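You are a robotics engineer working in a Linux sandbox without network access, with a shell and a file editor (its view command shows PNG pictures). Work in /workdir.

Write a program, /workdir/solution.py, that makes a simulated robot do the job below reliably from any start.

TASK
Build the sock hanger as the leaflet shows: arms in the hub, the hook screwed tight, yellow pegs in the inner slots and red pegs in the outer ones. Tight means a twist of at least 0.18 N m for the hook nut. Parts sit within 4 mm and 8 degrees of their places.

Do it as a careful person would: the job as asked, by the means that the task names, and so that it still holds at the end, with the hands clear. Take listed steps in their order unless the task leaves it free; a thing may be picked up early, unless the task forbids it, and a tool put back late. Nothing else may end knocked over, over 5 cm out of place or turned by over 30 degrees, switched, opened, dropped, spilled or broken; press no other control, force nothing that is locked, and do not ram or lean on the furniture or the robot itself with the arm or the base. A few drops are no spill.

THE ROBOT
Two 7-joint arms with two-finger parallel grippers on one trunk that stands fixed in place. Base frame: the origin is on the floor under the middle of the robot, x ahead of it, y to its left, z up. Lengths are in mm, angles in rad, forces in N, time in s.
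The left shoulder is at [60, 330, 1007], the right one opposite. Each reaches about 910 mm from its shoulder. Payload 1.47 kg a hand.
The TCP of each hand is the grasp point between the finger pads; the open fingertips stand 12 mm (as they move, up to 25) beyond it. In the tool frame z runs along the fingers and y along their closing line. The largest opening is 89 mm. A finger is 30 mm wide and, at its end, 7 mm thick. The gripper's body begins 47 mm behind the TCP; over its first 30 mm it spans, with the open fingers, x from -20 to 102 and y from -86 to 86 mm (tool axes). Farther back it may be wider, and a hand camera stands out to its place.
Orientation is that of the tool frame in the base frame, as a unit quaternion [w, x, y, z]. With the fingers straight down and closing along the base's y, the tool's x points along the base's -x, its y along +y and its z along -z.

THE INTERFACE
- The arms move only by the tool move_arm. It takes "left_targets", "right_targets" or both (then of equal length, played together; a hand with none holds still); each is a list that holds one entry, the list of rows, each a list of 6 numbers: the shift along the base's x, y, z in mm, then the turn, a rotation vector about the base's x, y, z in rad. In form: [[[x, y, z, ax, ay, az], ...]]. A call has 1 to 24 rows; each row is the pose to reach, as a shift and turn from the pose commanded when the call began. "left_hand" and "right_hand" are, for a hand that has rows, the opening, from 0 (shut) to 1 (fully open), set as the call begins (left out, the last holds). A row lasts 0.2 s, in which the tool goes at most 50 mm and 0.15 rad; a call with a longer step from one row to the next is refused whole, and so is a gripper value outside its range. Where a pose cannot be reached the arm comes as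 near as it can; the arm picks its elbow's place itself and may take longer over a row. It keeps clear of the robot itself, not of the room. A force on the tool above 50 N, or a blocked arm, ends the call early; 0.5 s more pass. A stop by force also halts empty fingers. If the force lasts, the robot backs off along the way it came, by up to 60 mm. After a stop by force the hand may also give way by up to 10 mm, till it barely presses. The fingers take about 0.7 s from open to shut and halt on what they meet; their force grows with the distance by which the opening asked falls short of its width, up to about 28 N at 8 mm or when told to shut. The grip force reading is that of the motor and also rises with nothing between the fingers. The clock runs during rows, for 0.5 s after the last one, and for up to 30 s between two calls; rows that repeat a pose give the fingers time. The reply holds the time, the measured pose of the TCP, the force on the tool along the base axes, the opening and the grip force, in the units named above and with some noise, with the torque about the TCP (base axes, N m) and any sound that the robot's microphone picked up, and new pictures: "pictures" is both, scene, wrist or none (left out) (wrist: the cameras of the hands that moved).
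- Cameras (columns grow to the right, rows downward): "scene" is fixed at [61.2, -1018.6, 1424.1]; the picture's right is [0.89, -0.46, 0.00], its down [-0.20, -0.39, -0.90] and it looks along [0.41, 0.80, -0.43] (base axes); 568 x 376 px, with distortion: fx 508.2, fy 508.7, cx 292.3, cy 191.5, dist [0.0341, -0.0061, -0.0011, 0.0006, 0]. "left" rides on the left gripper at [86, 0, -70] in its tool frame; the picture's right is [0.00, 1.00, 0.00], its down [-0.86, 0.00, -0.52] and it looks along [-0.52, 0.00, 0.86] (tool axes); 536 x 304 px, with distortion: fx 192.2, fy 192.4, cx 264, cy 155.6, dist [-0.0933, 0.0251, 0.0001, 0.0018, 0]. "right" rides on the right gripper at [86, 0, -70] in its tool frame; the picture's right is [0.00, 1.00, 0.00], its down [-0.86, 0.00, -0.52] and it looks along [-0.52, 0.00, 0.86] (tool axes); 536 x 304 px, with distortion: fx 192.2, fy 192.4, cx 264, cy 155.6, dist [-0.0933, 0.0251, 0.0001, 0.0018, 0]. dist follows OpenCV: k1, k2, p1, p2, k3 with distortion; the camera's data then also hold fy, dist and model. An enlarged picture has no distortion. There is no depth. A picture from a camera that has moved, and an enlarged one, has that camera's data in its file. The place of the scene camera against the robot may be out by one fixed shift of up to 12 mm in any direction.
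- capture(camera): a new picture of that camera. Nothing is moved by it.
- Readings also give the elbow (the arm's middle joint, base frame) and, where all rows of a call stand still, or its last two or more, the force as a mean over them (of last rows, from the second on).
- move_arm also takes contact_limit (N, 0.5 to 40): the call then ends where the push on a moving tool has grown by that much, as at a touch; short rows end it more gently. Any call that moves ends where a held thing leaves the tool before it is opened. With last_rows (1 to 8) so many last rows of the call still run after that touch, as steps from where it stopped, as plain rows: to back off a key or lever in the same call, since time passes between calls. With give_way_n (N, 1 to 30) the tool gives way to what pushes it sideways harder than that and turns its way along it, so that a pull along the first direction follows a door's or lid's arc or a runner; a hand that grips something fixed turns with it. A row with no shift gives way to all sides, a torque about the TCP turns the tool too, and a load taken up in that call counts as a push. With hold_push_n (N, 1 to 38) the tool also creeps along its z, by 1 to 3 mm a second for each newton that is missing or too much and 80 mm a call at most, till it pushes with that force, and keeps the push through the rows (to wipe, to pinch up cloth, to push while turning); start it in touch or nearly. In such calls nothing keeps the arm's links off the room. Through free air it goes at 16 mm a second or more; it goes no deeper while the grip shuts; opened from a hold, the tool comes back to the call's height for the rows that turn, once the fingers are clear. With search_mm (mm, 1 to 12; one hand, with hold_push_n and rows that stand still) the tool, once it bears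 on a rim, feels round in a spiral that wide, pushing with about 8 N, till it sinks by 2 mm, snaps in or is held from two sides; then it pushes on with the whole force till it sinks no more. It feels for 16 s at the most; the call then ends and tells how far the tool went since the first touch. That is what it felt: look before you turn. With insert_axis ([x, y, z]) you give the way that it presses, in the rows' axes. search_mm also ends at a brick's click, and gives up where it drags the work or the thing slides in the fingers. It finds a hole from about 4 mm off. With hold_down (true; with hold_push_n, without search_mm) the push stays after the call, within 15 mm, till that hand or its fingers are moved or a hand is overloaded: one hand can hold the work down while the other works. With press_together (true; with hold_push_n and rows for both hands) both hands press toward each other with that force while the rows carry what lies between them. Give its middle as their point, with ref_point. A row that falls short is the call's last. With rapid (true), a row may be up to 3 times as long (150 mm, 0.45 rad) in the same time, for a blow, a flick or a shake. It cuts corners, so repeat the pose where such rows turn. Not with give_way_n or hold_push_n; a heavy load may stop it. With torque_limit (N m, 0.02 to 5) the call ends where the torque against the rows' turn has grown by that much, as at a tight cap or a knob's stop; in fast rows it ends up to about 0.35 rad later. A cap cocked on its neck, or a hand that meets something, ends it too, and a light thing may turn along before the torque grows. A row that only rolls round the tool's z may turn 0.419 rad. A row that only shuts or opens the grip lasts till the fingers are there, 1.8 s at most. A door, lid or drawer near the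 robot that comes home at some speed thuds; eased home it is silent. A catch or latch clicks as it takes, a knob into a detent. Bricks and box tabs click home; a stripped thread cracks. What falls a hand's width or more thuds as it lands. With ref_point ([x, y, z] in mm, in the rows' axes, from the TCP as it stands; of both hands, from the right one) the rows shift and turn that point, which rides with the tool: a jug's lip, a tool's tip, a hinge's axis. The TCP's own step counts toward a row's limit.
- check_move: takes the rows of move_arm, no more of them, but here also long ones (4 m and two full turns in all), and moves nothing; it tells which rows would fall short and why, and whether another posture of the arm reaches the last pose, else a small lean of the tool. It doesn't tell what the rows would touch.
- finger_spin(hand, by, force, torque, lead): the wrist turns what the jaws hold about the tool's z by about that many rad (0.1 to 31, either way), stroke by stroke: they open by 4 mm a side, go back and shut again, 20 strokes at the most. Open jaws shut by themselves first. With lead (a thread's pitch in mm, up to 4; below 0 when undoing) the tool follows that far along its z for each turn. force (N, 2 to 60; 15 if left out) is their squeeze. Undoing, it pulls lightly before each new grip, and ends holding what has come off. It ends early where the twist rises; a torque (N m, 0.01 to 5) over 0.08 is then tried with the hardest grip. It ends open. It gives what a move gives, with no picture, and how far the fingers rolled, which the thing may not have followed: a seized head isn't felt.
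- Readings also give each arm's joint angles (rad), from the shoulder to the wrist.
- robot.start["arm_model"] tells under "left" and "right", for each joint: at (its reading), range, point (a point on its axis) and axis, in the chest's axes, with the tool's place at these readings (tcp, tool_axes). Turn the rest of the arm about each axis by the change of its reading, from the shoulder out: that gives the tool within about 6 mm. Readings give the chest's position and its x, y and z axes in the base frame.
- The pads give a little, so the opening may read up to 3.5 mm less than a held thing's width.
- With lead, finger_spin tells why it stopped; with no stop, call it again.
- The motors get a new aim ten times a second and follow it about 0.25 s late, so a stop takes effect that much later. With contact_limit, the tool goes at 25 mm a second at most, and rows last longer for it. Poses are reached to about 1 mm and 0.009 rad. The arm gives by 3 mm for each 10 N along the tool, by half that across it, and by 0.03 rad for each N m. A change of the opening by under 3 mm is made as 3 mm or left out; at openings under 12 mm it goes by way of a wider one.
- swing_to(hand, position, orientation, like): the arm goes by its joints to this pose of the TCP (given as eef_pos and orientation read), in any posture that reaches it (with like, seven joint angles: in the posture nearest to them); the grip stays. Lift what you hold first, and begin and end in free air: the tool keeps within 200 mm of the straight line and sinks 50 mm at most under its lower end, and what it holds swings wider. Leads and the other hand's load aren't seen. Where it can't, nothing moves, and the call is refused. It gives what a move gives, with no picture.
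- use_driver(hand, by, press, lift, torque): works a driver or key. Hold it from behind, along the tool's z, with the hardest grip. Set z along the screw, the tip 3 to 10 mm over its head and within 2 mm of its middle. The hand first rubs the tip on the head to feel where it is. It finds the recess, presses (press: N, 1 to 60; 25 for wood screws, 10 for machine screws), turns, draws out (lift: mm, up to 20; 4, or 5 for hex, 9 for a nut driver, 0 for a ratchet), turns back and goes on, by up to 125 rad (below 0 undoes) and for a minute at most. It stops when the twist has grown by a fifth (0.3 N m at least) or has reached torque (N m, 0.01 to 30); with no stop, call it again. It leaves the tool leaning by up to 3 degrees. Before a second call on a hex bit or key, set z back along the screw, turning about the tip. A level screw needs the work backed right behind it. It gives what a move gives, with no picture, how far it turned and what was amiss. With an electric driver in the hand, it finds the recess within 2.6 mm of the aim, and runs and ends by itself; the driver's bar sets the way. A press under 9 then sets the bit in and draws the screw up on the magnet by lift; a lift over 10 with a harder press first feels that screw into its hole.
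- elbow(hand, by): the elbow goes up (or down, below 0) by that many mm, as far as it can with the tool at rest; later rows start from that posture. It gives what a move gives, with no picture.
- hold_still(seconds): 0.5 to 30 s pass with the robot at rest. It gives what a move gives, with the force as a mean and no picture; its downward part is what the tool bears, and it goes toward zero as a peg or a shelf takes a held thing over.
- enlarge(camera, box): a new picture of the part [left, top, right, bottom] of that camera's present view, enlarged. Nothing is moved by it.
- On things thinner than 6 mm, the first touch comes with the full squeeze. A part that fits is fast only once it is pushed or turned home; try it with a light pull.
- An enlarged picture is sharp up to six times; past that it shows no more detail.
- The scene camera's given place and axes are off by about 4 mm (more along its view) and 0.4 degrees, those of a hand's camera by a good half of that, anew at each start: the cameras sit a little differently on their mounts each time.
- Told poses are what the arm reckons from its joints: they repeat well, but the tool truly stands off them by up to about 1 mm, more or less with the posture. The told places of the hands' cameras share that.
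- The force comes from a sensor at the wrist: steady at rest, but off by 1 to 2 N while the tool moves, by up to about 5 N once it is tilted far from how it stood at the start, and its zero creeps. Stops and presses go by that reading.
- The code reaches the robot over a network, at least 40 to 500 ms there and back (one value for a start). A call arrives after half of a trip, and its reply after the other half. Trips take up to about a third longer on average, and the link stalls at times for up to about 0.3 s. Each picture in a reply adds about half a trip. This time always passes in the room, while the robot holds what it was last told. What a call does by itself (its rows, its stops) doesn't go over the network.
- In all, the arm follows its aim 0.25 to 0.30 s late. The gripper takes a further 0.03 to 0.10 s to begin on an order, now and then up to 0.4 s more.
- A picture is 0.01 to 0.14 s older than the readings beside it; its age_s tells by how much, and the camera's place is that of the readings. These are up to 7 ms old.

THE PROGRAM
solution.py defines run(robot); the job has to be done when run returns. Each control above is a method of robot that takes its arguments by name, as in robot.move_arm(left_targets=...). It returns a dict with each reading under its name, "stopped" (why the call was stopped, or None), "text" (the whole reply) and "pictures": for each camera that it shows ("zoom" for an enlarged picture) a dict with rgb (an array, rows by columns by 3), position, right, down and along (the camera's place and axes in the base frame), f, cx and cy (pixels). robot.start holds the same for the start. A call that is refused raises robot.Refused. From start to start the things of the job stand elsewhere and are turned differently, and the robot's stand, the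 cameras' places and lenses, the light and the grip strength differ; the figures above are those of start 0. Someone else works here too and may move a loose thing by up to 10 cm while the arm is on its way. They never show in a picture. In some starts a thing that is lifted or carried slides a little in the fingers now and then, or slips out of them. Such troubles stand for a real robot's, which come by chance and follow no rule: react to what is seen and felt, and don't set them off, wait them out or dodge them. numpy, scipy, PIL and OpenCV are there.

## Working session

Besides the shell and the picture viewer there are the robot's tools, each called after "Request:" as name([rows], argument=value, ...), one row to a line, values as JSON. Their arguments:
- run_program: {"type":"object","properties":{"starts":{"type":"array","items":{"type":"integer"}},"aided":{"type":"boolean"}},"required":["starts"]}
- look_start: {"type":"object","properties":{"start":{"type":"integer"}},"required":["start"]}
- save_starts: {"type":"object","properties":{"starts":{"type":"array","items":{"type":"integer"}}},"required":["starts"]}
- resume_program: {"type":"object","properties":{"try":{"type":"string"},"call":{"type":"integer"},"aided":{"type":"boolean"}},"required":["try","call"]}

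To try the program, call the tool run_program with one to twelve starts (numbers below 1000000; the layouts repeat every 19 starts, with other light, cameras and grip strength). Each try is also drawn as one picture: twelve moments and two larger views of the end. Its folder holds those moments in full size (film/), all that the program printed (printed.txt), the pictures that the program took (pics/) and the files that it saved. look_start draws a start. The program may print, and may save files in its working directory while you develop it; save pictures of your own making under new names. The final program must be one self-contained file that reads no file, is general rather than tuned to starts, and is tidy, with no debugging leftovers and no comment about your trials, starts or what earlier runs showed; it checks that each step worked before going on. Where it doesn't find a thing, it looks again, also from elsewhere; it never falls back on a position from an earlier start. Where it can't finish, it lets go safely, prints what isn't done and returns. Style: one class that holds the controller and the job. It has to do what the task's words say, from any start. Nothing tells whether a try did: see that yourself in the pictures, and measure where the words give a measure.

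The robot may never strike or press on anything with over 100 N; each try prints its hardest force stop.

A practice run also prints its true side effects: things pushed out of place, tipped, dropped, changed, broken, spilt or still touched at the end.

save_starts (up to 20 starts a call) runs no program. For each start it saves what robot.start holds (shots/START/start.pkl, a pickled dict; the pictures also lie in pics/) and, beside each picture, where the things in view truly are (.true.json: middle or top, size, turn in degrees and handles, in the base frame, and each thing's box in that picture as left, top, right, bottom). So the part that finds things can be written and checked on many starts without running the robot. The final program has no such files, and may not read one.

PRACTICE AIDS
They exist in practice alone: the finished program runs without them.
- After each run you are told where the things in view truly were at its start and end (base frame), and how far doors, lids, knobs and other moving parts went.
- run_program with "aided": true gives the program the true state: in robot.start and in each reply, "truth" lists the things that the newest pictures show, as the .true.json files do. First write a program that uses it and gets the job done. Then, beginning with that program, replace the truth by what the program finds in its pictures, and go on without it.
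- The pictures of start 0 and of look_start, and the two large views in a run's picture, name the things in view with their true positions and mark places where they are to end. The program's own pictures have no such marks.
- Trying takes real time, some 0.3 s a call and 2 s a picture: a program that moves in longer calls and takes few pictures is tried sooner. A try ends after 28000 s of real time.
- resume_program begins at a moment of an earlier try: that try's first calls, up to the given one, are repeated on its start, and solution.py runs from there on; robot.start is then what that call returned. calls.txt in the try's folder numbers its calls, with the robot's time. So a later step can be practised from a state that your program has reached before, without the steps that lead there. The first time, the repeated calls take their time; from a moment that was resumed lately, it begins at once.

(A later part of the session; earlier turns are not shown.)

```bash
cd /workdir; sed -n 420,835p dev/p4_job.py
```

```text
    def better_places(self):
        """Poses to which the hub can slide over bare table and where the work is easier, the best first."""
        here = self.hub.pose[:2, 3]
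        places = here + np.array(list(product(range(-240, 241, 15), repeat=2)))
        gains = self.awkwardness(here[None]) - self.awkwardness(places) - norm(places - here, axis=1) / 150
        rim = np.vstack([circle(r, 0, 24)[:, :2] for r in (35, 68)])
        for place in places[np.argsort(-gains)[:(gains > 1.0).sum()]]:
            path = np.linspace(here, place, int(norm(place - here) / 25) + 2)[1:]
            points = (path[:, None] + np.where(norm(rim, axis=1) > 50, 0.85, 1)[:, None] * rim).reshape(-1, 2)
            points = np.vstack([points, place + rim])
            if self.bare(points[norm(points - here, axis=1) > 72]):
                yield shift(*(place - here)) @ self.hub.pose

    def sweeps_free(self, goal):
        """Whether the hanger stays clear of the other things on its way to a pose."""
        members, way = [self.hub] + self.mounted(), between(self.hub.pose, goal)
        skin = np.vstack([apply(inv(self.hub.pose) @ thing.pose, thing.shape.skin) for thing in members])
        gaps = [gap(apply(advance(self.hub.pose, share * way), skin), self.obstacles(*members))
                for share in np.linspace(0, 1, 15)]
        return min(gaps) > min(gaps[0], 6) - 1

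    def way_out(self, part):
        """A pose of the hanger, turned or slid, at which there is a way for a part that has none now, or None."""
        here = self.hub.pose
        places = [here] + list(islice(self.better_places(), 0, 20, 4))
        for place, yaw in product(places, (0, 0.4, -0.4, 0.8)):
            goal = place @ turn(z=yaw)
            if self.sweeps_free(goal):
                self.note_hanger(goal)
                steps = self.plan(part)
                self.note_hanger(here)
                if steps and steps[0].crowding < 2:
                    return goal
        return None

    # ------------------------------------------------------------ handling

    def seize(self, part, station):
        """Grips a part; False where it lies otherwise than noted. A grasp that fails costs more from then on."""
        try:
            if not self.approach(part, station):
                return False
            self.close_in(part, station)
            return True
        except Setback:
            station.grasp.cost += 1.0
            raise

    def approach(self, part, station):
        """Brings the open hand before the part and looks again. Tells whether the part lies as it was noted."""
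        self.grip(station.hand, station.opening)
        self.travel(station.hand, part.pose @ station.grasp.pose @ BACK)
        view = self.look(station.hand, apply(part.pose, part.shape.corners), 12)
        found = self.spot(part, [view], [part.pose], 8, (3, 3, 1, 0.02, 0.02, 0.04), station.pivot)
        if found.score < station.sure:
            raise Setback(f"the {part.kind.name} is no longer where it was")
        stray, part.pose = strayed(part.shape, part.pose, found.pose), found.pose
        return stray <= 6

    def close_in(self, part, station):
        """Feels its way to the part, shuts the fingers and measures how the part lies in them."""
        hand, goal = station.hand, part.pose @ station.grasp.pose
        if self.move(hand, goal @ shift(z=-35), contact_limit=6, rest=0):
            self.move(hand, goal, step=3, contact_limit=5)
        if apart(hand.aim, goal)[0] < 4 and abs(self.grip(hand, 0) - station.grasp.width) < 3.5:
            view = self.look(hand, apply(part.pose, part.shape.corners), 8)
            found = self.spot(part, [view], [part.pose], 3, (1.5, 1.5, 1.5, 0.04, 0.02, 0.04), view.tool @ shift(z=18))
            if found.score > station.sure:
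                hand.load, part.pose, part.grip = part, found.pose, inv(view.tool) @ found.pose
                return
        self.release(hand, station.opening)
        raise Setback(f"the fingers did not close well on the {part.kind.name}")

    def release(self, hand, opening):
        hand.load = None
        self.grip(hand, opening)
        self.move(hand, hand.aim @ BACK, contact_limit=10, rest=0)

    def take(self, part, station):
        hand = station.hand
        self.park(self.hands[OTHER[hand.name]])
        if self.seize(part, station):
            if not self.move(hand, shift(z=part.kind.lift) @ hand.aim, contact_limit=12):
                self.release(hand, station.opening)
                raise Setback(f"the {part.kind.name} did not come along")
            self.check_load(hand)

    def spare_places(self, hand):
        """Tool poses that hold the hand's load over bare table near the hanger, the roomiest first."""
        part, obstacles = hand.load, self.obstacles(hand.load)
        hub, shoulder = self.hub.pose[:2, 3], hand.points[0, :2]
        places = hub + np.array(list(product(range(-300, 301, 30), repeat=2)))
        places = places[np.argsort(norm(places - hub, axis=1) + norm(places - shoulder, axis=1) / 3)]
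        for size, place in product((75, 55, 35), places):
            patch = place + np.vstack([circle(size * share, 0, 16)[:, :2] for share in (0.3, 0.7, 1)])
            column = np.vstack([np.c_[patch, np.full(len(patch), self.table + z)] for z in (10, 50, 90)])
            if gap(column, obstacles) >= 15 and self.bare(patch):
                for yaw in heading(place - shoulder) + np.array([0, 1.5, -1.5]):
                    held = upright(yaw) @ part.grip
                    middle, lowest = apply(held, part.shape.centre), apply(held, part.shape.corners)[:, 2].min()
                    yield shift(*(place - middle[:2]), self.table + 70 - lowest) @ upright(yaw)

    def put_down(self, hand):
        """Sets the held part down gently: on bare table or else, if anything bears it there, below where it is."""
        over_table = any(self.travel(hand, goal, optional=True) for goal in islice(self.spare_places(hand), 90))
        way = shift(z=self.table - 6 - heights_of(hand.load).min())
        if self.move(hand, way @ hand.aim, step=4, contact_limit=4) and not over_table:
            raise Setback(f"there is no place to put the {hand.load.kind.name} down")
        self.release(hand, self.opening(hand) + 12)

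    def hand_over(self, part, meeting):
        giver = self.holder(part)
        self.park(meeting.hand)
        self.travel(giver, meeting.pose @ inv(part.grip))
        if not self.check_load(giver):
            return
        grip, giver.load = part.grip, None
        try:
            self.seize(part, meeting)
        finally:
            if not meeting.hand.load:
                part.grip, giver.load = grip, part
        if meeting.hand.load:
            self.release(giver, self.opening(giver) + 20)
            self.park(giver)
            self.check_load(meeting.hand)

    def lower(self, hand, pose, height, **options):
        """Brings the held part straight to a height over a pose."""
        return self.move(hand, shift(z=height) @ pose @ inv(hand.load.grip), **options)

    def sight(self, hand, socket):
        """Looks at the hanger from where the hand is; gives the view if the hanger was found, else None."""
        view = self.look(hand, apply(socket.holder.pose, socket.holder.shape.corners), 15)
        if not self.find_hanger([view]):
            return None
        if socket.holder is not self.hub:
            self.level_arms()
            arm = socket.holder
            found = self.spot(arm, [view], [arm.pose], 3, (0.5, 0.5, 0.5, 0.004, 0.005, 0.02), arm.pose, 0)
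            arm.pose = found.pose if found.score > FOUND else arm.pose
        return view

    def enters(self, hand, pose):
        """Lowers the held part to its pose in the hanger, feeling for a miss. Tells whether it went in."""
        kind = hand.load.kind
        self.lower(hand, pose, kind.entry + 4, contact_limit=5, rest=2)
        zero = self.force(hand)[2]
        if kind is HOOK:
            self.lower(hand, pose, -3, step=1.5, contact_limit=5, rest=2)
            self.move(hand, shift(z=4) @ self.pose(hand), step=2, rest=2)
            caught = self.force(hand)[2] < zero - 1.2
            self.move(hand, shift(z=-3.5) @ hand.aim, step=2)
            return caught and (hand.load.pose - pose)[2, 3] < 3.5
        started = self.lower(hand, pose, kind.entry - 7, step=2, contact_limit=4, rest=2)
        if not started or self.force(hand)[2] > zero + 1.2:
            return False
        self.lower(hand, pose, -0.5, step=3, contact_limit=3)
        if kind is not ARMS:    # a peg drops the last bit, so that no finger bears on the arm as it opens
            self.move(hand, shift(z=2) @ hand.aim, step=2)
        return (hand.load.pose - pose)[2, 3] < 0.2 * kind.entry

    def insert(self, part, station):
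        hand, kind, socket = station.hand, part.kind, station.socket
        twist = inv(place_of(socket)) @ station.pose
        self.park(self.hands[OTHER[hand.name]])
        self.travel(hand, shift(z=kind.lift) @ station.pose @ inv(part.grip))
        if not self.check_load(hand):
            return
        for aside in (0, 0, 1.5, -1.5, 3, -3):
            self.lower(hand, place_of(socket) @ twist, kind.entry + 14, contact_limit=5)
            if not self.check_load(hand):
                return
            if not self.sight(hand, socket):
                break
            pose = place_of(socket) @ twist
            if self.enters(hand, shift(*aside * hand.aim[:3, 0]) @ pose) and self.sight(hand, socket):
                if apart(pose, place_of(socket) @ twist)[0] < 5:
                    self.release(hand, station.opening)
                    return self.confirm(hand, part, socket, twist)
            if not self.move(hand, shift(z=(pose - part.pose)[2, 3] + kind.entry + 14) @ hand.aim, contact_limit=10):
                break
        self.move(hand, shift(z=40) @ hand.aim, contact_limit=10)
        socket.setbacks += 1
        raise Setback(f"the {kind.name} did not go into its place")

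    def confirm(self, hand, part, socket, twist):
        """Looks whether the part that was let go sits in the socket, and notes it as mounted if so."""
        view = self.sight(hand, socket)
        part.pose = place_of(socket) @ twist
        view = view and self.look(hand, apply(part.pose, part.shape.corners), 15)
        found = view and self.spot(part, [view], [part.pose], 4, (1, 1, 1.5, 0.03, 0.03, 0.05))
        if found and found.score > FOUND:
            part.pose = found.pose
            if self.note_mounted(part):
                return
        raise Setback(f"the {part.kind.name} is not seen in its place")

    @staticmethod
    def sits(pose, socket):
        """Whether a part at a pose is in the socket."""
        local = inv(place_of(socket)) @ pose
        square = socket.kind is HOOK or min(apart(twist, local)[1] for twist in socket.kind.symmetry) < 0.15
        return norm(local[:2, 3]) < 3.5 and abs(local[2, 3]) < 4 and local[2, 2] > 0.99 and square

    def note_mounted(self, part):
        """Notes the part as mounted if it lies at the place of an empty socket, and tells whether it does."""
        for socket in self.empty(part.kind):
            if self.sits(part.pose, socket):
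                socket.part = part
                return True
        return False

    # ------------------------------------------------------------ the job

    def move_hanger(self, goal):
        """Takes the hanger by its top and carries it, just off the table, to a pose; None leaves it where it is."""
        if goal is None or not self.view_hanger():
            return
        handle, grasps = (self.stud.part, HOOK.grasps[:2]) if self.stud.part else (self.hub, HUBS.grasps)
        before, offset = self.hub.pose, inv(self.hub.pose) @ handle.pose
        starts, ends = ([end for hand in self.hands.values() for end in self.stations(hand, handle, pose, grasps)]
                        for pose in (handle.pose, goal @ offset))
        route = self.direct(handle, starts, ends)
        if not route:
            return
        hand = route[0].hand
        self.park(self.hands[OTHER[hand.name]])
        try:
            if self.seize(handle, route[0]):
                height = hand.aim[2, 3]
                if self.move(hand, shift(z=HUBS.lift) @ hand.aim, step=2):
                    way = between(handle.pose, goal @ offset) * (1, 1, 0, 0, 0, 1)
                    self.move(hand, advance(handle.pose, way) @ inv(handle.grip), spin=0.06, contact_limit=6)
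                self.move(hand, shift(z=height - hand.aim[2, 3]) @ hand.aim, step=2, contact_limit=4)
                self.release(hand, route[0].opening)
        finally:
            after, self.hub.pose, handle.pose = handle.pose @ inv(offset), before, before @ offset
            self.note_hanger(after)
        if not self.view_hanger():
            raise Setback("the hub is not where it was put")

    def next_part(self, kind):
        """The part in a hand, else a loose one seen from near just now: first those that would be hardest later."""
        def turn_of(part):
            centre = centre_of(part)
            from_hub = norm(centre - self.hub.pose[:3, 3])
            on_hanger = heights_of(part).max() > self.table + 90 and from_hub < 140
            return not on_hanger, part.setbacks // 2, from_hub if kind is ARMS else -norm(centre - self.left.points[0])

        parts = sorted(self.loose(kind), key=turn_of)
        part = next((part for part in parts if self.holder(part)), None)
        if part is None and not (parts and self.inspect(parts[0])):
            raise Setback(f"the {kind.name} has to be looked for")
        return part or parts[0]

    def mount(self, kind):
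        """Brings one part of a kind to its place."""
        part = self.next_part(kind)
        if not self.holder(part) and self.note_mounted(part):
            return
        part.setbacks += 1
        if self.holder(part) and part.setbacks % 3 == 0:
            self.put_down(self.holder(part))
            raise Setback(f"the {kind.name} has to be taken afresh")
        for _ in range(10):
            steps, holder = self.plan(part), self.holder(part)
            if not steps:
                if holder:
                    self.put_down(holder)
                else:
                    self.move_hanger(self.way_out(part))
                raise Setback(f"there is no way to bring the {kind.name} to its place")
            if not holder:
                self.take(part, steps[0])
            elif len(steps) > 2:
                self.hand_over(part, steps[1])
            else:
                self.insert(part, steps[1])
            if among(part, self.mounted()):
                return
        raise Setback(f"the {kind.name} does not keep still")

    def view_nut(self):
        """Finds the hanger, then how high on its stud and how turned the nut is."""
        nut, views = self.stud.part, self.view_hanger(2)
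        axis = shift(*self.hub.pose[:3, 3])
        guesses = [axis @ guess for guess in spun([shift(z=z) for z in (3, 7)], 12)]
        found = views and self.spot(nut, views, guesses, 2, (1, 1, 3, 0.005, 0.005, 0.2), axis, 8)
        if not found or found.score < 0.7 * FOUND:
            raise Setback("the hook nut is not seen on the hub")
        nut.pose = axis @ shift(z=found.pose[2, 3] - axis[2, 3]) @ turn(z=heading(found.pose[:3, 0]))
        return (nut.pose - axis)[2, 3]

    def prove_twist(self, hand, zero, idle):
        """Pushes the hub down ever harder and turns on by small steps; gives the twist that the nut bears at rest."""
        for push in np.linspace(PUSH, PUSH + 12, 8):
            self.press(hand, push, zero)
            self.follow(hand, np.r_[0, 0, 0, 0, 0, -0.02], rest=2)
            if self.twist(hand) - idle > TIGHT:
                break
        return self.twist(hand) - idle

    def tighten(self):
        """Turns the hook by half turns. For the last ones the hand pushes the hub onto the table, which holds it."""
        height, nut = self.view_nut(), self.stud.part
        axis, hand = self.hub.pose[:3, 3], self.hands_near(self.hub.pose[:3, 3])[0]
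        last = heading(axis - hand.points[0]) - PI / 2
        stroke = 0.4 + (heading(nut.pose[:3, 0]) - last - 0.4) % PI

        def at_hook(above=0.0):
            return shift(*axis) @ shift(z=height + HOOK.grasps[0].pose[2, 3] + above) @ upright(last + stroke)

        self.grip(hand, 66)
        self.travel(hand, at_hook(65))
        if not self.sight(hand, self.stud):
            raise Setback("the hanger is no longer where it was")
        axis, twist = self.hub.pose[:3, 3], 0.0
        for _ in range(14):
            if not self.move(hand, at_hook(), step=4, contact_limit=5, rest=2):
                break
            zero, idle = self.force(hand), self.twist(hand)
            if abs(self.grip(hand, 0) - 8) > 3:
                break
            firm = height < CLAMPED + 1.6
            self.press(hand, PUSH if firm else 6, zero)
            lead = min(PITCH * stroke / (2 * PI), max(height - CLAMPED, 0))
            screw = np.r_[0, 0, -lead, 0, 0, -stroke]
            turned = self.follow(hand, screw, spin=0.05 if firm else 0.2, torque_limit=TIGHT)
            seated = not turned or self.twist(hand) - idle > TIGHT / 2
            twist = self.prove_twist(hand, zero, idle) if seated else 0.0
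            self.press(hand, 0, zero)
            self.grip(hand, 66)
            hand.aim, height, stroke = self.pose(hand), height - lead, PI
            if seated:
                break
            self.follow(hand, np.r_[0, 0, 0, 0, 0, stroke], spin=0.3, rest=0)
        self.release(hand, 66)
        if twist > TIGHT:
            self.level_arms()
        if self.view_nut() > CLAMPED + 2 or twist < TIGHT:
            raise Setback("the hook nut is not tight yet")
        self.tight = True
        self.sockets += [new_socket(kind, seat.part, shift(SLOTS[kind.colour], 0, PEG_HEAD))
                         for seat in self.sockets[:len(SEATS)] for kind in (YELLOW, RED)]

    def review(self):
        """Looks at the hanger from two sides, to see that all that was mounted is still in its place."""
        views, count = self.view_hanger(2), len(self.mounted())
        if not views:
            raise Setback("the hanger is no longer where it was")
        self.audit(views)
        if len(self.mounted()) < count:
            raise Setback("a part is not seen in its place")
        self.reviewed = count

    def next_step(self):
        if not self.placed:
            self.move_hanger(next(self.better_places(), None))
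            self.placed = True
        elif self.empty(ARMS):
            self.mount(ARMS)
        elif self.reviewed < len(SEATS):
            self.review()
        elif self.empty(HOOK):
            self.mount(HOOK)
        elif not self.tight:
            self.tighten()
        elif self.empty(YELLOW) or self.empty(RED):
            self.mount(YELLOW if self.empty(YELLOW) else RED)
        else:
            self.review()

    def take_stock(self):
        """Makes sure of what the hands hold and where the hanger is; surveys the table if anything is missing."""
        fallen = []
        for hand in self.hands.values():
            if hand.load and self.grip(hand, 0) < 2:
                fallen.append(hand.load)
                hand.load = None
                self.let_fall(fallen[-1])
        views = self.hub.pose is not None and self.view_hanger(2 if self.mounted() else 1)
        if views:
            self.audit(views)
        for part in fallen:
            if not among(part, self.mounted()):
                self.inspect(part)
        if not views or any(map(self.missing, STEPS)) or not all(hand.calibrated for hand in self.hands.values()):
            self.survey()

    def build(self):
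        for attempt in range(PATIENCE):
            try:
                self.take_stock()
                while self.reviewed < PARTS:
                    self.next_step()
                break
            except (Setback, self.robot.Refused) as setback:
                print(f"Setback {attempt + 1}: {setback}")
        for hand in self.hands.values():
            try:
                if hand.load:
                    self.put_down(hand)
                self.park(hand)
            except (Setback, self.robot.Refused) as setback:
                print(f"Clearing away: {setback}")
        print(self.report())

    def report(self):
        if self.reviewed == PARTS:
            return "The sock hanger is built."
        names = [part.kind.name for part in self.mounted()]
        undone = [f"{count - names.count(name)} x {name} not mounted"
                  for name, count in COUNTS.items() if names.count(name) < count]
        return "Not done: " + ", ".join(undone + ["hook nut not tight"] * (not self.tight) or ["the last check"])
```

```bash
cd /workdir; cat dev/p3_control.py; cat dev/data.py; cat mk.sh lg.sh sm.sh
```

```text
class SockHanger:
    """The controller of both arms and the job that it does with them."""

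    def __init__(self, robot):
        self.robot = robot
        self.readings = dict(robot.start)
        self.hands = {name: self.describe_hand(name) for name in HANDS}
        self.left, self.right = self.hands.values()
        self.table = TABLE_HEIGHT
        self.leaflet = Record(kind=None, shape=LEAFLET, pose=None)
        self.hub = Record(kind=HUBS, shape=HUB, pose=None)
        self.things = [self.leaflet, self.hub]
        self.sockets = [new_socket(ARMS, self.hub, seat) for seat in SEATS]
        self.stud = new_socket(HOOK, self.hub, shift(z=THREAD))
        self.sockets.append(self.stud)
        self.wide_views, self.misses = [], []
        self.scans = self.reviewed = 0
        self.surveyed = self.placed = self.tight = self.wary = False

    # ------------------------------------------------------------ kinematics

    def describe_hand(self, name):
        start = self.robot.start
        model, picture = start["arm_model"][name], start["pictures"][name]
        chest = frame(start["chest position"], *start["chest axes"])
        axes = unit(np.array(model["axis"]) @ chest[:3, :3].T)
        home = chest @ frame(model["tcp"], *model["tool_axes"])
        aim = frame(start[name + "_eef_pos"], *home[:3, :3].T)
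        return Record(name=name, side=1 if name == "left" else -1, zero=np.array(model["at"]),
                      limits=np.array(model["range"]).T, points=apply(chest, model["point"]), axes=axes,
                      cross=np.array([np.cross(np.eye(3), axis) for axis in axes]), home=home, aim=aim,
                      mount=inv(aim) @ camera_pose(picture), trim=np.eye(4), calibrated=False, lens=picture, load=None)

    @staticmethod
    def forward(hand, postures):
        """Tool poses, joint points and joint axes for rows of joint angles."""
        angles = np.atleast_2d(postures) - hand.zero
        rotation, offset = np.tile(np.eye(3), (len(angles), 1, 1)), np.zeros((len(angles), 3))
        points, axes = [], []
        for point, axis, cross, angle in zip(hand.points, hand.axes, hand.cross, angles.T[:, :, None, None]):
            points.append(rotation @ point + offset)
            axes.append(rotation @ axis)
            rotation = rotation @ (np.eye(3) + np.sin(angle) * cross + (1 - np.cos(angle)) * cross @ cross)
            offset = points[-1] - rotation @ point
        poses = np.tile(np.eye(4), (len(angles), 1, 1))
        poses[:, :3, :3], poses[:, :3, 3] = rotation, offset
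        return poses @ hand.home, np.stack(points, 1), np.stack(axes, 1)

    def postures(self, hand, poses):
        """Elbow-up joint angles for tool poses, and the strain of each: infinite where out of reach."""
        poses = np.asarray(poses).reshape(-1, 4, 4)
        wrist = poses[:, :3, 3] - 240 * poses[:, :3, 2] - hand.points[0]
        q = np.tile([0, 0.2, 0, 1.7, 0, 1.3, 0], (len(poses), 1))
        q[:, 0] = heading(wrist.T) * hand.axes[0, 2]
        now = self.forward(hand, q)[0]
        twist = np.swapaxes(now[:, :3, :3], 1, 2) @ poses[:, :3, :3]
        spin = np.arctan2(twist[:, 1, 0] - twist[:, 0, 1], twist[:, 0, 0] + twist[:, 1, 1])
        q[:, 6] = spin * np.sign(hand.axes[6] @ hand.home[:3, 2])
        free, todo = [0, 1, 3, 4, 5, 6], np.arange(len(poses))
        for _ in range(30):
            now, points, axes = self.forward(hand, q[todo])
            turns = Rotation.from_matrix(poses[todo, :3, :3] @ np.swapaxes(now[:, :3, :3], 1, 2)).as_rotvec()
            error = np.c_[(poses[todo, :3, 3] - now[:, :3, 3]) / 300, turns]
            slopes = np.concatenate([np.cross(axes, now[:, None, :3, 3] - points) / 300, axes], 2)[:, free]
            damped = slopes @ np.swapaxes(slopes, 1, 2) + 1e-3 * np.eye(6)
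            step = np.linalg.solve(damped, slopes @ error[..., None])[..., 0]
            q[todo[:, None], free] += step / np.maximum(1, np.abs(step).max(1, keepdims=True) / 0.5)
            q[:, 3] = np.maximum(q[:, 3], 0.45)
            todo = todo[norm(error, axis=1) > 1e-3]
            if not len(todo):
                break
        q[:, [4, 6]] = wrap(q[:, [4, 6]])
        to_limits = np.minimum(q - hand.limits[0], hand.limits[1] - q).min(1) - 0.07
        slack = np.minimum.reduce([2 * to_limits, q[:, 3] - 0.62, q[:, 5] - 0.25])
        strain = np.where(slack > 0, np.maximum(0, 1 - slack / 0.4) ** 2, np.inf)
        strain[todo] = np.inf
        return q, strain

    def joints(self, hand):
        return np.array(self.readings[hand.name + "_joint angles"])

    def pose(self, hand):
        w, x, y, z = self.readings[hand.name + "_orientation"]
        return shift(*self.readings[hand.name + "_eef_pos"]) @ turn(*Rotation.from_quat([x, y, z, w]).as_rotvec())

    def opening(self, hand):
        return self.readings[hand.name + "_gripper_width"]

    # ------------------------------------------------------------ clearance

    def stance(self, hand, posture=None, opening=None):
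        """A hand's tool pose, gripper shape and arm (as balls) in a posture, by default the present one."""
        poses, points, _ = self.forward(hand, self.joints(hand) if posture is None else posture)
        tool, (shoulder, elbow, wrist) = poses[0], points[0, [0, 3, 5]]
        balls = np.vstack([np.linspace(shoulder, elbow, 5), np.linspace(elbow, wrist, 7)[1:],
                           apply(tool, [(0, 0, -245), (0, 0, -205), (0, 0, -165)])])
        return Record(tool=tool, gripper=gripper_shape(round(self.opening(hand) if opening is None else opening)),
                      balls=balls, radii=np.array([70] * 5 + [70, 70, 65, 60, 60, 55, 52, 45, 42]))

    def obstacles(self, *ignored):
        return [(thing.pose, thing.shape) for thing in self.things
                if thing.pose is not None and not among(thing, ignored)]

    @staticmethod
    def mutual_gap(a, b):
        """The least distance between two stances, the grippers among themselves left aside."""
        balls = (norm(a.balls[:, None] - b.balls, axis=2) - a.radii[:, None] - b.radii).min()
        return min(balls, gap(a.balls, [(b.tool, b.gripper)], a.radii), gap(b.balls, [(a.tool, a.gripper)], b.radii))

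    def arm_gap(self, stance, obstacles):
        """How far the arm's links stay from the table and the obstacles."""
        over_table = stance.balls[:, 2] - stance.radii - self.table - 25
        return min(over_table.min(), gap(stance.balls, obstacles, stance.radii))

    def free_room(self, stance, obstacles, load=None):
        """How far the arm, its gripper and its load stay from the table and the obstacles."""
        points = apply(stance.tool, stance.gripper.skin)
        if load:
            points = np.vstack([points, apply(stance.tool @ load.grip, load.shape.skin)])
        return min(points[:, 2].min() - self.table - 22, gap(points, obstacles), self.arm_gap(stance, obstacles))

    def clearance(self, hand, posture, obstacles, other):
        """The free room round the arm in a posture, the other arm's stance included."""
        stance = self.stance(hand, posture)
        return min(self.free_room(stance, obstacles + [(other.tool, other.gripper)], hand.load),
                   self.mutual_gap(stance, other))

    # ------------------------------------------------------------ motion

    def call(self, control, **arguments):
        reply = getattr(self.robot, control)(**arguments)
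        self.readings.update(reply)
        for hand in self.hands.values():
            if hand.load:
                hand.load.pose = self.pose(hand) @ hand.load.grip
        return reply

    def follow(self, hand, way, opening=None, step=25.0, spin=0.12, rest=1, **options):
        """Shifts and turns the tool, at most step mm and spin rad a row. Tells whether it went unstopped."""
        if opening is not None:
            options[hand.name + "_hand"] = float(np.clip(opening / FULL_OPENING, 0, 1))
        count = int(max(norm(way[:3]) / step, norm(way[3:]) / spin)) + 1
        strides = np.array([np.divide(way, count)] * count + [np.zeros(6)] * rest)
        for first in range(0, len(strides), 24):
            rows = np.cumsum(strides[first:first + 24], axis=0)
            if self.call("move_arm", **{hand.name + "_targets": [rows.tolist()]}, **options)["stopped"]:
                hand.aim = self.pose(hand)
                return False
            hand.aim = advance(hand.aim, rows[-1])
        return True

    def move(self, hand, goal, **options):
        return self.follow(hand, between(hand.aim, goal), **options)

    def force(self, hand):
        return np.array(self.readings[hand.name + "_contact_force"])

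    def twist(self, hand):
        return self.readings[hand.name + "_wrist_torque"][2]

    def press(self, hand, push, zero):
        """Leans on what the hand holds, straight down with that force, and gives way to the sides."""
        for _ in range(12):
            excess = self.force(hand) - zero - push * Z
            if norm(excess) < 1 + push / 15:
                break
            self.follow(hand, np.r_[np.clip(excess * (0.35, 0.35, 0.5), -7, 7), 0, 0, 0], step=4)

    def grip(self, hand, opening):
        self.follow(hand, np.zeros(6), opening, rest=0)
        return self.opening(hand)

    def swing(self, hand, posture):
        """Goes to a posture by the joints or, once the robot has bumped into something, slowly and feeling its way."""
        goal = self.forward(hand, posture)[0][0]
        x, y, z, w = Rotation.from_matrix(goal[:3, :3]).as_quat().tolist()
        if not self.wary:
            with suppress(self.robot.Refused):
                stopped = self.call("swing_to", hand=hand.name, position=goal[:3, 3].tolist(),
                                    orientation=[w, x, y, z], like=posture.tolist())["stopped"]
                hand.aim, self.wary = self.pose(hand) if stopped else goal, "force" in str(stopped)
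                return not stopped
        path = self.forward(hand, np.linspace(self.joints(hand), posture, 9)[1:])[0]
        return all(self.move(hand, pose, rest=0, contact_limit=12) for pose in path)

    def route(self, hand, goal, margin):
        """Postures that lead to a goal posture with that much room: aside and up as far as the way needs it."""
        obstacles, other = self.obstacles(hand.load), self.stance(self.hands[OTHER[hand.name]])
        start = self.joints(hand)
        ends = [self.clearance(hand, q, obstacles, other) for q in (start, goal)]
        if ends[1] < margin:
            return None

        def free(a, b):
            path = np.linspace(a, b, int((np.abs(b - a) / [0.03, 0.03, 0.1, 0.04, 0.08, 0.08, 0.15]).max()) + 2)
            tips = self.forward(hand, path)[0][:, :3, 3]
            if tips[:, 2].min() < min(tips[0, 2], tips[-1, 2]) - 35:
                return False
            need = 16 if ends[0] > 20 < ends[1] else np.minimum(16, np.minimum(
                ends[0] - 2 + 0.1 * norm(tips - self.pose(hand)[:3, 3], axis=1),
                ends[1] - 2 + 0.1 * norm(tips - self.forward(hand, goal)[0][0, :3, 3], axis=1)))
            return all(self.clearance(hand, q, obstacles, other) > least
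                       for q, least in zip(path, np.broadcast_to(need, len(path))))

        def shifted(end, offsets):
            """Postures, each with a cost, in which the tool has gone from an end of the way by the offsets."""
            tool = self.forward(hand, end)[0][0]
            postures, strains = self.postures(hand, [shift(*offset) @ tool for offset in offsets])
            return [(0.1 + norm(offset) / 350, q) for offset, q, strain in zip(offsets, postures, strains)
                    if strain < np.inf and np.abs(q - end).max() < 1]

        def raised(end):
            """Free postures over an end of the way, by the shoulder or straight up, each with a cost."""
            options = [(lift, end - lift * np.eye(7)[1]) for lift in (0.12, 0.25, 0.42, 0.65)]
            return [(0, end)] + [(cost, q) for cost, q in options + shifted(end, [70 * Z, 140 * Z]) if free(end, q)]

        if free(start, goal):
            return [start, goal]
        lasts, ring = raised(goal), np.vstack([circle(radius, radius / 8, 8)[:, :3] for radius in (50, 100)])
        for aside in chain([start], (q for _, q in shifted(start, ring) if free(start, q))):
            pairs = [(max(a, b) + 0.3 * (a + b), p, q) for (a, p), (b, q) in product(raised(aside), lasts)]
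            for _, first, last in sorted(pairs, key=lambda pair: pair[0]):
                if free(first, last):
                    stops = [start, aside, first, last, goal]
                    return [q for q, before in zip(stops, [None] + stops) if q is not before]
        return None

    def travel(self, hand, goal, optional=False):
        """Takes the tool through free air to a pose. If that is optional, it tells whether there was a way."""
        (posture,), (strain,) = self.postures(hand, goal)
        stops = self.route(hand, posture, 10 if optional else 0) if strain < np.inf else None
        if stops is None:
            if optional:
                return False
            raise Setback(f"the {hand.name} hand has no free way")
        for a, b in zip(stops, stops[1:]):
            pieces = int(np.abs(b - a)[:6].max() / 1.1) + 1
            for q in np.linspace(a, b, pieces + 1)[1:]:
                if not self.swing(hand, q):
                    raise Setback(f"the {hand.name} hand was stopped on its way: {self.readings['stopped']}")
        self.move(hand, goal, rest=0)
        return True

    def park(self, hand):
        """Takes the hand out of the other's way; with a load it stays over the table if it can."""
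        goal = shift(290, 500 * hand.side, 1100) @ upright(0.6 * hand.side)
        if hand.load and self.travel(hand, shift(min(self.hub.pose[0, 3], 560) - 290, 0, -50) @ goal, optional=True):
            return
        if apart(hand.aim, goal)[0] > 5:
            self.travel(hand, goal)

    # ------------------------------------------------------------ looking

    def look(self, hand, points=None, margin=10.0):
        """A view through the hand's camera, enlarged to the given points and a margin in mm round them."""
        lens = hand.lens
        size = np.array(lens["rgb"].shape[1::-1])
        low, span = np.zeros(2), size
        if points is not None:
            local = apply(inv(hand.aim @ hand.mount @ hand.trim), points)
            depth = np.maximum(local[:, 2:], 20)
            flat = np.clip(local[:, :2] / depth, -1.7, 1.7)
            square = (flat ** 2).sum(1, keepdims=True)
            flat *= 1 + lens["dist"][0] * square + lens["dist"][1] * square ** 2
            pixels = np.vstack([flat + s * margin / depth for s in (1, -1)]) * lens["f"] + (lens["cx"], lens["cy"])
            pixels = np.clip(pixels, 0, size)
            span = size * np.clip((np.ptp(pixels, axis=0) / size).max(), 1 / 6, 1)
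            low = np.clip((pixels.min(0) + pixels.max(0) - span) / 2, 0, size - span)
        area = [int(round(v)) for v in (*low, *(low + span))]
        picture = self.call("enlarge", camera=hand.name, box=area)["pictures"]["zoom"]
        told = camera_pose(picture)
        tool, other = told @ inv(hand.mount), self.hands[OTHER[hand.name]]
        blinds = [(tool, gripper_shape(round(self.opening(hand))).blinds),
                  (self.pose(other), gripper_shape(round(self.opening(other))))]
        view = make_view(picture["rgb"].astype(np.float32) / 255, picture["f"], (picture["cx"], picture["cy"]),
                         told @ hand.trim, blinds)
        view.hand, view.tool, view.told, view.grippers = hand, tool, told, blinds
        return view

    @staticmethod
    def viewpoint(hand, target, orientation, reach):
        """The tool pose that shows the target, reach mm away, in the part of the picture clear of the fingers."""
        return shift(*target) @ orientation @ shift(*-apply(hand.mount, reach * unit(np.array([0, -0.28, 1]))))
import sys,pickle,glob,time
sys.path.insert(0,'/workdir')
G={}
for f in ('p1_geometry','p2_vision','p2b_search','p3_control+p4_job','dbg'): exec(compile(''.join(open(f'/workdir/dev/{g}.py').read() for g in f.split('+')),f,'exec'),G)
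globals().update(G)
RUNS={n:(f'/workdir/runs/009_start{n or 19}' if n<10 else f'/workdir/runs/010_start{n}') for n in range(19)}
def views(n,tag): return [load_view(f'{RUNS[n]}/v{k:03d}.pkl') for t,k in pickle.load(open(RUNS[n]+'/log.pkl','rb')) if t==tag]
def truth(n,name): return [t for t in pickle.load(open(RUNS[n]+'/truth.pkl','rb')) if t['name']==name]
def montage(ims,cols,sc=1,out='/tmp/m.png'):
    ims=[Image.fromarray(i) if isinstance(i,np.ndarray) else i for i in ims]
    w=int(max(i.width for i in ims)*sc);h=int(max(i.height for i in ims)*sc)
    W=Image.new('RGB',(w*cols,h*((len(ims)+cols-1)//cols)))
    for k,i in enumerate(ims): W.paste(i.resize((int(i.width*sc),int(i.height*sc)),Image.LANCZOS),((k%cols)*w,(k//cols)*h))
    W.save(out)
def u8(v): return (v.rgb*255).astype(np.uint8)
def job(run,call):
    j=Dev.__new__(Dev); vars(j).update(pickle.load(open(f'/workdir/runs/{run}/state_{call}.pkl','rb')))
    K={k.name:k for k in (ARMS,HOOK,YELLOW,RED,HUBS)}
    for t in j.things:
        if t.kind: t.kind=K[t.kind.name]; t.shape=t.kind.shape
        else: t.shape=LEAFLET if t is j.leaflet else RACK
        vars(t).setdefault('rack',None)
    for s in j.sockets: s.kind=K[s.kind.name]
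    vars(j).setdefault('wary',False); vars(j).setdefault('surveyed',True); vars(j).setdefault('placed',True); [vars(s).setdefault('setbacks',0) for s in j.sockets]
    if not j.wide_views:
        import os
        j.wide_views=pickle.load(open(max(glob.glob(f'/workdir/runs/{run}/state_*.pkl'),key=os.path.getsize),'rb'))['wide_views']
    return j
#!/bin/bash
# mk.sh final | dev [statefile [mode]]
cd /workdir; P="dev/p1_geometry.py dev/p2_vision.py dev/p2b_search.py dev/p3_control.py dev/p4_job.py"
if [ "$1" = final ]; then cat $P dev/p5_run.py > solution.py
else cat $P dev/dbg.py dev/x_common.py > solution.py
  if [ -n "$2" ]; then echo "RESUME='/workdir/runs/$2'; RESUME_MODE=${3:-1}" >> solution.py; fi
fi
python -c "import ast;ast.parse(open('solution.py').read())"
#!/bin/bash
cd /workdir/runs; d=$(ls -d [0-9]*_start$1 | tail -1); echo $d; cut -c1-${2:-220} $d/log.txt
#!/bin/bash
# summary of the newest runs of the given starts
for s in "$@"; do echo "== $(/workdir/lg.sh $s | head -1) L$((s%19))"; /workdir/lg.sh $s 130 | grep 'PRINT\|TIGHT GOAL\|TWIST\|enters False\|SOUND\|better place \[\|Traceback' | sed 's/PRINT //; s/Setback [0-9]*/S/' | uniq -w 30 -c | cut -c5- | head -${N:-10}; done
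```

```bash
cd /workdir; cat dev/p1_geometry.py
```

```text
"""Builds the sock hanger: arms into the hub, hook nut screwed tight, yellow pegs, red pegs.

Every part is located by fitting its edge model to pictures from the hand cameras. Grasps, hand-overs
and paths are chosen with the arms' own kinematics and a clearance check. Poses are 4 x 4 matrices in
the base frame; lengths are in mm and angles in rad.
"""
from contextlib import suppress
from functools import lru_cache
from itertools import chain, islice, permutations, product
from types import SimpleNamespace as Record

import cv2
import numpy as np
from numpy.linalg import inv, norm
from scipy import ndimage
from scipy.spatial import ConvexHull
from scipy.spatial.transform import Rotation

HANDS = ("left", "right")
OTHER = {"left": "right", "right": "left"}
X, Y, Z = np.eye(3)
PI = np.pi
FULL_OPENING = 88.9
TABLE_HEIGHT = 740.0
BOARD = 8.0                                # thickness of the boards that the parts lie on
HUB_HEIGHT = 104.0                         # from the table to the top of the hub's crown
ARM_SEAT = 12.55                           # from the hub's axis to the head of a seated arm
SLOTS = {"yellow": 59.5, "red": 103.5}     # from an arm's head to the slot for each colour
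PEG_HEAD, PEG_LENGTH = 12.0, 71.8
STUD = 12.0                                # height of the threaded stud over the crown
THREAD, CLAMPED, PITCH = 8.0, 2.0, 2.0     # the nut's height over the crown as it catches and when down; its pitch
TIGHT, PUSH = 0.25, 28.0                   # the least twist accepted, in N m, and the push that holds the hub, in N
RING = 58.1                                # from the nut's underside to the middle of its hook
BINS, SPAN = 12, 70                        # edge directions told apart; the widest slide, in pixels
FOUND = 0.45                               # the least score of a fit that is believed
PATIENCE = 40                              # setbacks after which the job is given up


class Setback(Exception):
    """A step did not work; the job goes on from what is seen afterwards."""


def among(thing, things):
    return any(thing is other for other in things)


def cheapest(options, bound, extra):
    """The option whose bound and extra cost add up to the least, or None; options come sorted by their bound."""
    best, least = None, np.inf
    for option in options:
        if bound(option) >= least - 0.2:
            break
        if bound(option) + extra(option) < least:
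            best, least = option, bound(option) + extra(option)
    return best


# ---------------------------------------------------------------- poses

def shift(x=0.0, y=0.0, z=0.0):
    pose = np.eye(4)
    pose[:3, 3] = x, y, z
    return pose


def turn(x=0.0, y=0.0, z=0.0):
    pose = np.eye(4)
    pose[:3, :3] = Rotation.from_rotvec([x, y, z]).as_matrix()
    return pose


def frame(origin, x, y, z):
    pose = shift(*origin)
    pose[:3, :3] = Rotation.from_matrix(np.column_stack([x, y, z])).as_matrix()
    return pose


def nudge(step):
    return shift(*step[:3]) @ turn(*step[3:])


def apply(pose, points):
    return np.asarray(points, float) @ pose[:3, :3].T + pose[:3, 3]


def unit(v):
    return v / (norm(v, axis=-1, keepdims=True) + 1e-12)


def between(a, b):
    """The shift and the rotation vector, in base axes, that lead from pose a to pose b."""
    return np.r_[b[:3, 3] - a[:3, 3], Rotation.from_matrix(b[:3, :3] @ a[:3, :3].T).as_rotvec()]


def advance(pose, step):
    moved = turn(*step[3:]) @ pose
    moved[:3, 3] = pose[:3, 3] + step[:3]
    return moved


def apart(a, b):
    step = between(a, b)
    return norm(step[:3]), norm(step[3:])


def about(point, rotation):
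    return shift(*point) @ rotation @ shift(*-np.asarray(point, float))


def heading(v):
    return np.arctan2(v[1], v[0])


def wrap(angle, period=2 * PI):
    return (angle + period / 2) % period - period / 2


def upright(yaw, lean=0.0):
    """Tool pointing down with its camera towards yaw; lean swings the fingers towards the camera."""
    return turn(z=yaw) @ turn(x=PI) @ turn(y=lean)


# ---------------------------------------------------------------- shapes

def box(x0, x1, y0, y1, z0, z1):
    return np.array(list(product((x0, x1), (y0, y1), (z0, z1))), float)


def drum(*rings, sides=16):
    """Corners of a convex body of revolution given as (radius, height) pairs."""
    a = np.arange(sides) * 2 * PI / sides
    return np.vstack([np.c_[r * np.cos(a), r * np.sin(a), np.full(sides, z)] for r, z in rings])


def line(a, b, count, radius=0.0):
    """Edge samples as rows of point, tangent and radius; a radius marks the outline of a rod."""
    a, b = np.array(a, float), np.array(b, float)
    t = (np.arange(count)[:, None] + 0.75) / (count + 0.5)
    return np.c_[a + t * (b - a), np.tile(unit(b - a), (count, 1)), np.full(count, radius)]


def rod(a, b, count, radius):
    return np.vstack([line(a, b, count, radius), line(a, b, count, -radius)])


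def circle(radius, z, count):
    a = np.arange(count) * 2 * PI / count
    flat = np.zeros(count)
    return np.c_[radius * np.cos(a), radius * np.sin(a), flat + z, -np.sin(a), np.cos(a), flat, flat]


def outline(corners, z, counts):
    ends = zip(corners, corners[1:] + corners[:1], counts)
    return np.vstack([line((*a, z), (*b, z), n) for a, b, n in ends])


def rectangle(x0, x1, half, z, counts):
    return outline([(x0, half), (x1, half), (x1, -half), (x0, -half)], z, counts * 2)


def moved_edges(pose, edges):
    return np.c_[apply(pose, edges[:, :3]), edges[:, 3:6] @ pose[:3, :3].T, edges[:, 6]]


def skin_of(bodies, spacing):
    """Points that cover the surfaces of convex bodies."""
    points = []
    for corners in bodies:
        for triangle in corners[ConvexHull(corners).simplices]:
            n = int(norm(triangle - np.roll(triangle, 1, 0), axis=1).max() / spacing * 1.5) + 1
            weights = [(i, j, n - i - j) for i in range(n + 1) for j in range(n + 1 - i)]
            points.append(np.array(weights) / n @ triangle)
    points = np.vstack(points)
    first = np.unique(np.round(points / spacing), axis=0, return_index=True)[1]
    return np.vstack([points[first], *[corners for corners in bodies if len(corners) <= 16]])


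def shape(bodies, edges=(), spacing=8.0):
    """A rigid thing: convex bodies for clearance and occlusion, edges for fitting, core points for its colour."""
    planes = [np.unique(ConvexHull(corners).equations.round(5), axis=0) for corners in bodies]
    corners = np.vstack(bodies)
    centre = (corners.min(0) + corners.max(0)) / 2
    core = np.vstack([body.mean(0) for body in bodies] + [(bodies[0].mean(0) + bodies[0]) / 2])
    return Record(planes=np.vstack(planes), corners=corners, centre=centre, core=core,
                  starts=np.cumsum([0] + [len(p) for p in planes[:-1]]),
                  radius=norm(corners - centre, axis=1).max(), skin=skin_of(bodies, spacing),
                  edges=np.vstack(edges) if len(edges) else None)


def hub_shape():
    """Origin in the middle of the crown's top, a T-slot on each of the x and y axes."""
    bodies = [box(-12.2, 12.2, -12.2, 12.2, -20, 0), drum((32, -24), (32, -20), sides=24), drum((4, 0), (4, STUD)),
              drum((15, -99), (15, -24)), drum((50, -HUB_HEIGHT), (50, -98.6), sides=24)]
    edges = [circle(32, -19.7, 48), circle(49.9, -98.6, 72)]
    for k in range(4):
        pose = turn(z=k * PI / 2)
        parts = [line((12.2, -8.45, 0), (12.2, 8.45, 0), 5)]
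        for s in (1, -1):
            wall = [(12.2, 8.45 * s), (20.9, 8.45 * s), (20.9, 4.5 * s), (27.95, 4.5 * s), (27.95, 12.15 * s),
                    (12.2, 12.15 * s)]
            parts += [outline(wall, 0, [3, 2, 3, 3, 5])] + [line((*c, 0), (*c, -20), 3) for c in wall[2:5]]
            bodies += [apply(pose, box(11, 28, 8.45 * s, 12.2 * s, -20, 0)),
                       apply(pose, box(20.9, 28, 4.5 * s, 12.2 * s, -20, 0))]
        edges.append(moved_edges(pose, np.vstack(parts)))
    return shape(bodies, edges)


def arm_shape():
    """Origin on the top face at the end of the T-head, x towards the tip."""
    half = [(0, 7.9), (7.8, 7.9), (7.8, 3.95), (21.65, 3.95), (21.65, 10.95), (121.35, 10.95)]
    edges = [outline(half + [(x, -y) for x, y in half[::-1]], 0, [3, 2, 4, 3, 20, 6, 20, 3, 4, 2, 3, 5]),
             rectangle(21.65, 121.35, 10.95, -11.8, [20, 6])]
    for s in (1, -1):
        edges += [line((x, 10.95 * s, 0), (x, 10.95 * s, -11.8), 3) for x in (21.65, 121.35)]
        edges += [line((x, 7.9 * s, 0), (x, 7.9 * s, -17.3), 4) for x in (0, 7.8)]
        edges += [line((9, 2.3 * s, -19.8), (23, 2.3 * s, -19.8), 4), line((2, 6.2 * s, -19.8), (6, 6.2 * s, -19.8), 2)]
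    edges += [rectangle(x - 9.15, x + 9.15, 6.28, z, [5, 4]) for x in SLOTS.values() for z in (0, -11.8)]
    bodies = [np.vstack([box(0, 7.8, -7.9, 7.9, -17.5, 0), box(1.7, 6.1, -6.2, 6.2, -19.9, -19)]),
              np.vstack([box(7, 25.3, -3.95, 3.95, -17.5, 0), box(7, 23.6, -2.3, 2.3, -19.9, -19)]),
              box(21.65, 121.35, 6.28, 10.95, -11.8, 0), box(21.65, 121.35, -10.95, -6.28, -11.8, 0)]
    bodies += [box(a, b, -10.95, 10.95, -11.8, 0) for a, b in ((21.65, 50.35), (68.65, 94.35), (112.65, 121.35))]
    return shape(bodies, edges)


def peg_shape():
    """Origin in the middle of the head's top, x along the head, the legs towards -z."""
    legs = [(8.55, -14.5), (8.35, -24), (6.95, -44), (6.9, -63), (4.65, -PEG_LENGTH)]
    edges = [rectangle(-11.9, 11.9, 7.92, z, [7, 5]) for z in (-1.2, -11.2)]
    edges.append(rectangle(-4.65, 4.65, 5.55, -PEG_LENGTH, [3, 4]))
    for s, t in product((1, -1), repeat=2):
        edges.append(line((11.9 * s, 7.92 * t, -1.2), (11.9 * s, 7.92 * t, -11.2), 3))
        edges += [line((a[0] * s, 5.55 * t, a[1]), (b[0] * s, 5.55 * t, b[1]), n)
                  for a, b, n in zip(legs, legs[1:], (3, 5, 5, 3))]
    rings = [box(-x, x, -5.55, 5.55, z, z) for x, z in legs]
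    bodies = [np.vstack([box(-11.9, 11.9, -7.92, 7.92, -11.2, -1.2), box(-10.8, 10.8, -6.8, 6.8, -PEG_HEAD, 0)]),
              np.vstack(rings[:3]), np.vstack(rings[2:])]
    return shape(bodies, edges, 6.0)


def nut_shape():
    """Origin in the middle of the disc's underside, z up the hook, which bulges towards +x."""
    path = [(0, 0, 18.7), (0, 0, 29.6)]
    path += [(21.05 * np.cos(a), 0, RING + 21.05 * np.sin(a)) for a in np.linspace(-0.59, 3.6, 11)]
    edges = [circle(26, 0, 40), circle(26, 11.9, 40), circle(5.4, 0, 10), rod((0, 0, 1), (0, 0, 11), 4, 27.3)]
    edges += [rod(a, b, n, 4) for a, b, n in zip(path, path[1:], [4, 7] + [2] * 10)]
    bodies = [drum((26, 0), (26, 11.9), (7.7, 18.7), sides=24)]
    for a, b in zip(np.array(path), np.array(path[1:])):
        along = unit(b - a)
        bodies.append(apply(frame(a, Y, np.cross(along, Y), along), drum((4, 0), (4, norm(b - a)), sides=6)))
    return shape(bodies, edges)


def leaflet_shape():
    """Origin in the middle of the front lower edge, x to the back."""
    return shape([np.vstack([box(0, 193, -210, 210, 0, 6), box(147, 153, -210, 210, 268, 268)])], spacing=80.0)


def joined(members):
    """One shape, for fitting only, out of (pose, shape) pairs."""
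    counts = np.cumsum([0] + [len(body.planes) for _, body in members])
    return Record(planes=np.vstack([body.planes @ inv(pose) for pose, body in members]), centre=members[0][1].centre,
                  starts=np.concatenate([body.starts + count for (_, body), count in zip(members, counts)]),
                  edges=np.vstack([moved_edges(pose, body.edges) for pose, body in members]))


def fingertip(opening):
    """How far the fingertips stand beyond the TCP."""
    return np.sqrt(55.0 ** 2 - (opening / 2 - 9) ** 2) - 30


@lru_cache(maxsize=None)
def gripper_shape(opening):
    tip, y = fingertip(opening), opening / 2
    knuckle = 49 + 0.42 * opening, -32 - 0.36 * opening
    bodies = [np.vstack([box(-20, 20, -42, 42, -49, -48), box(-27, 27, -52, 52, -90, -62),
                         box(-38, 38, -40, 40, -150, -140)]),
              box(-55, -27, -14, 14, -130, -76), box(70, 105, -15, 15, -97, -48),
              np.vstack([box(35, 36, -6, 6, -122, -106), box(79, 80, -6, 6, -92, -76)])]
    for s in (1, -1):
        link = [(y, tip - 44), (y + 13, tip - 36), knuckle, (knuckle[0], knuckle[1] - 10), (50, -82), (15, -52)]
        bodies += [np.vstack([box(-15.5, 15.5, s * y, s * (y + 6.5), tip - 45, tip - 3.5),
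                              box(-12, 12, s * y, s * (y + 6), tip - 1, tip)]),
                   box(-9, 9, s * (y + 6), s * (y + 13), tip - 45, tip - 9),
                   np.array([(x, s * a, b) for a, b in link for x in (-15, 15)])]
    hand = shape(bodies, spacing=13.0)
    hand.blinds = shape(bodies[:1] + bodies[4:], spacing=100.0)
    hand.skin = np.vstack([hand.skin, skin_of([bodies[4], bodies[7]], 6.0)])
    return hand


def distance(body, points):
    """A lower bound of each point's distance from a shape, in the shape's frame; negative inside."""
    heights = points @ body.planes[:, :3].T + body.planes[:, 3]
    return np.maximum.reduceat(heights, body.starts, axis=1).min(1)


def strayed(body, a, b):
    """How far any corner of a shape moves between two poses."""
    return norm(apply(a, body.corners) - apply(b, body.corners), axis=1).max()


def gap(points, obstacles, radii=0.0):
    """The least distance, up to 40 mm, of points or balls from (pose, shape) pairs."""
    least, radii = 40.0, np.broadcast_to(radii, len(points))
    for pose, body in obstacles:
        near = norm(points - apply(pose, body.centre), axis=1) < body.radius + radii + least
        if near.any():
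            least = min(least, (distance(body, apply(inv(pose), points[near])) - radii[near]).min())
    return least


def room(pose, body, obstacles):
    """The least distance of a shape from (pose, shape) pairs, tested from both sides."""
    skins = [apply(place, other.skin) for place, other in obstacles]
    return min(gap(apply(pose, body.skin), obstacles), gap(np.vstack(skins), [(pose, body)]))


def hidden(body, points, eye, margin):
    """Which points the shape, grown by the margin, hides from the eye; all in the shape's frame."""
    normals = body.planes[:, :3].T
    rate = (eye - points) @ normals
    rate[np.abs(rate) < 1e-9] = 1e-9
    t = (margin - body.planes[:, 3] - points @ normals) / rate
    enter = np.maximum.reduceat(np.where(rate < 0, t, 0), body.starts, axis=1)
    leave = np.minimum.reduceat(np.where(rate > 0, t, 1), body.starts, axis=1)
    return (np.maximum(enter, 0) < np.minimum(leave, 1)).any(1)


HUB, ARM, PEG, NUT, LEAFLET = hub_shape(), arm_shape(), peg_shape(), nut_shape(), leaflet_shape()
RACK = shape([box(-28, 28, -13, 13, -PEG_LENGTH, -43)])    # the piece of rack round a peg, in the peg's frame
```

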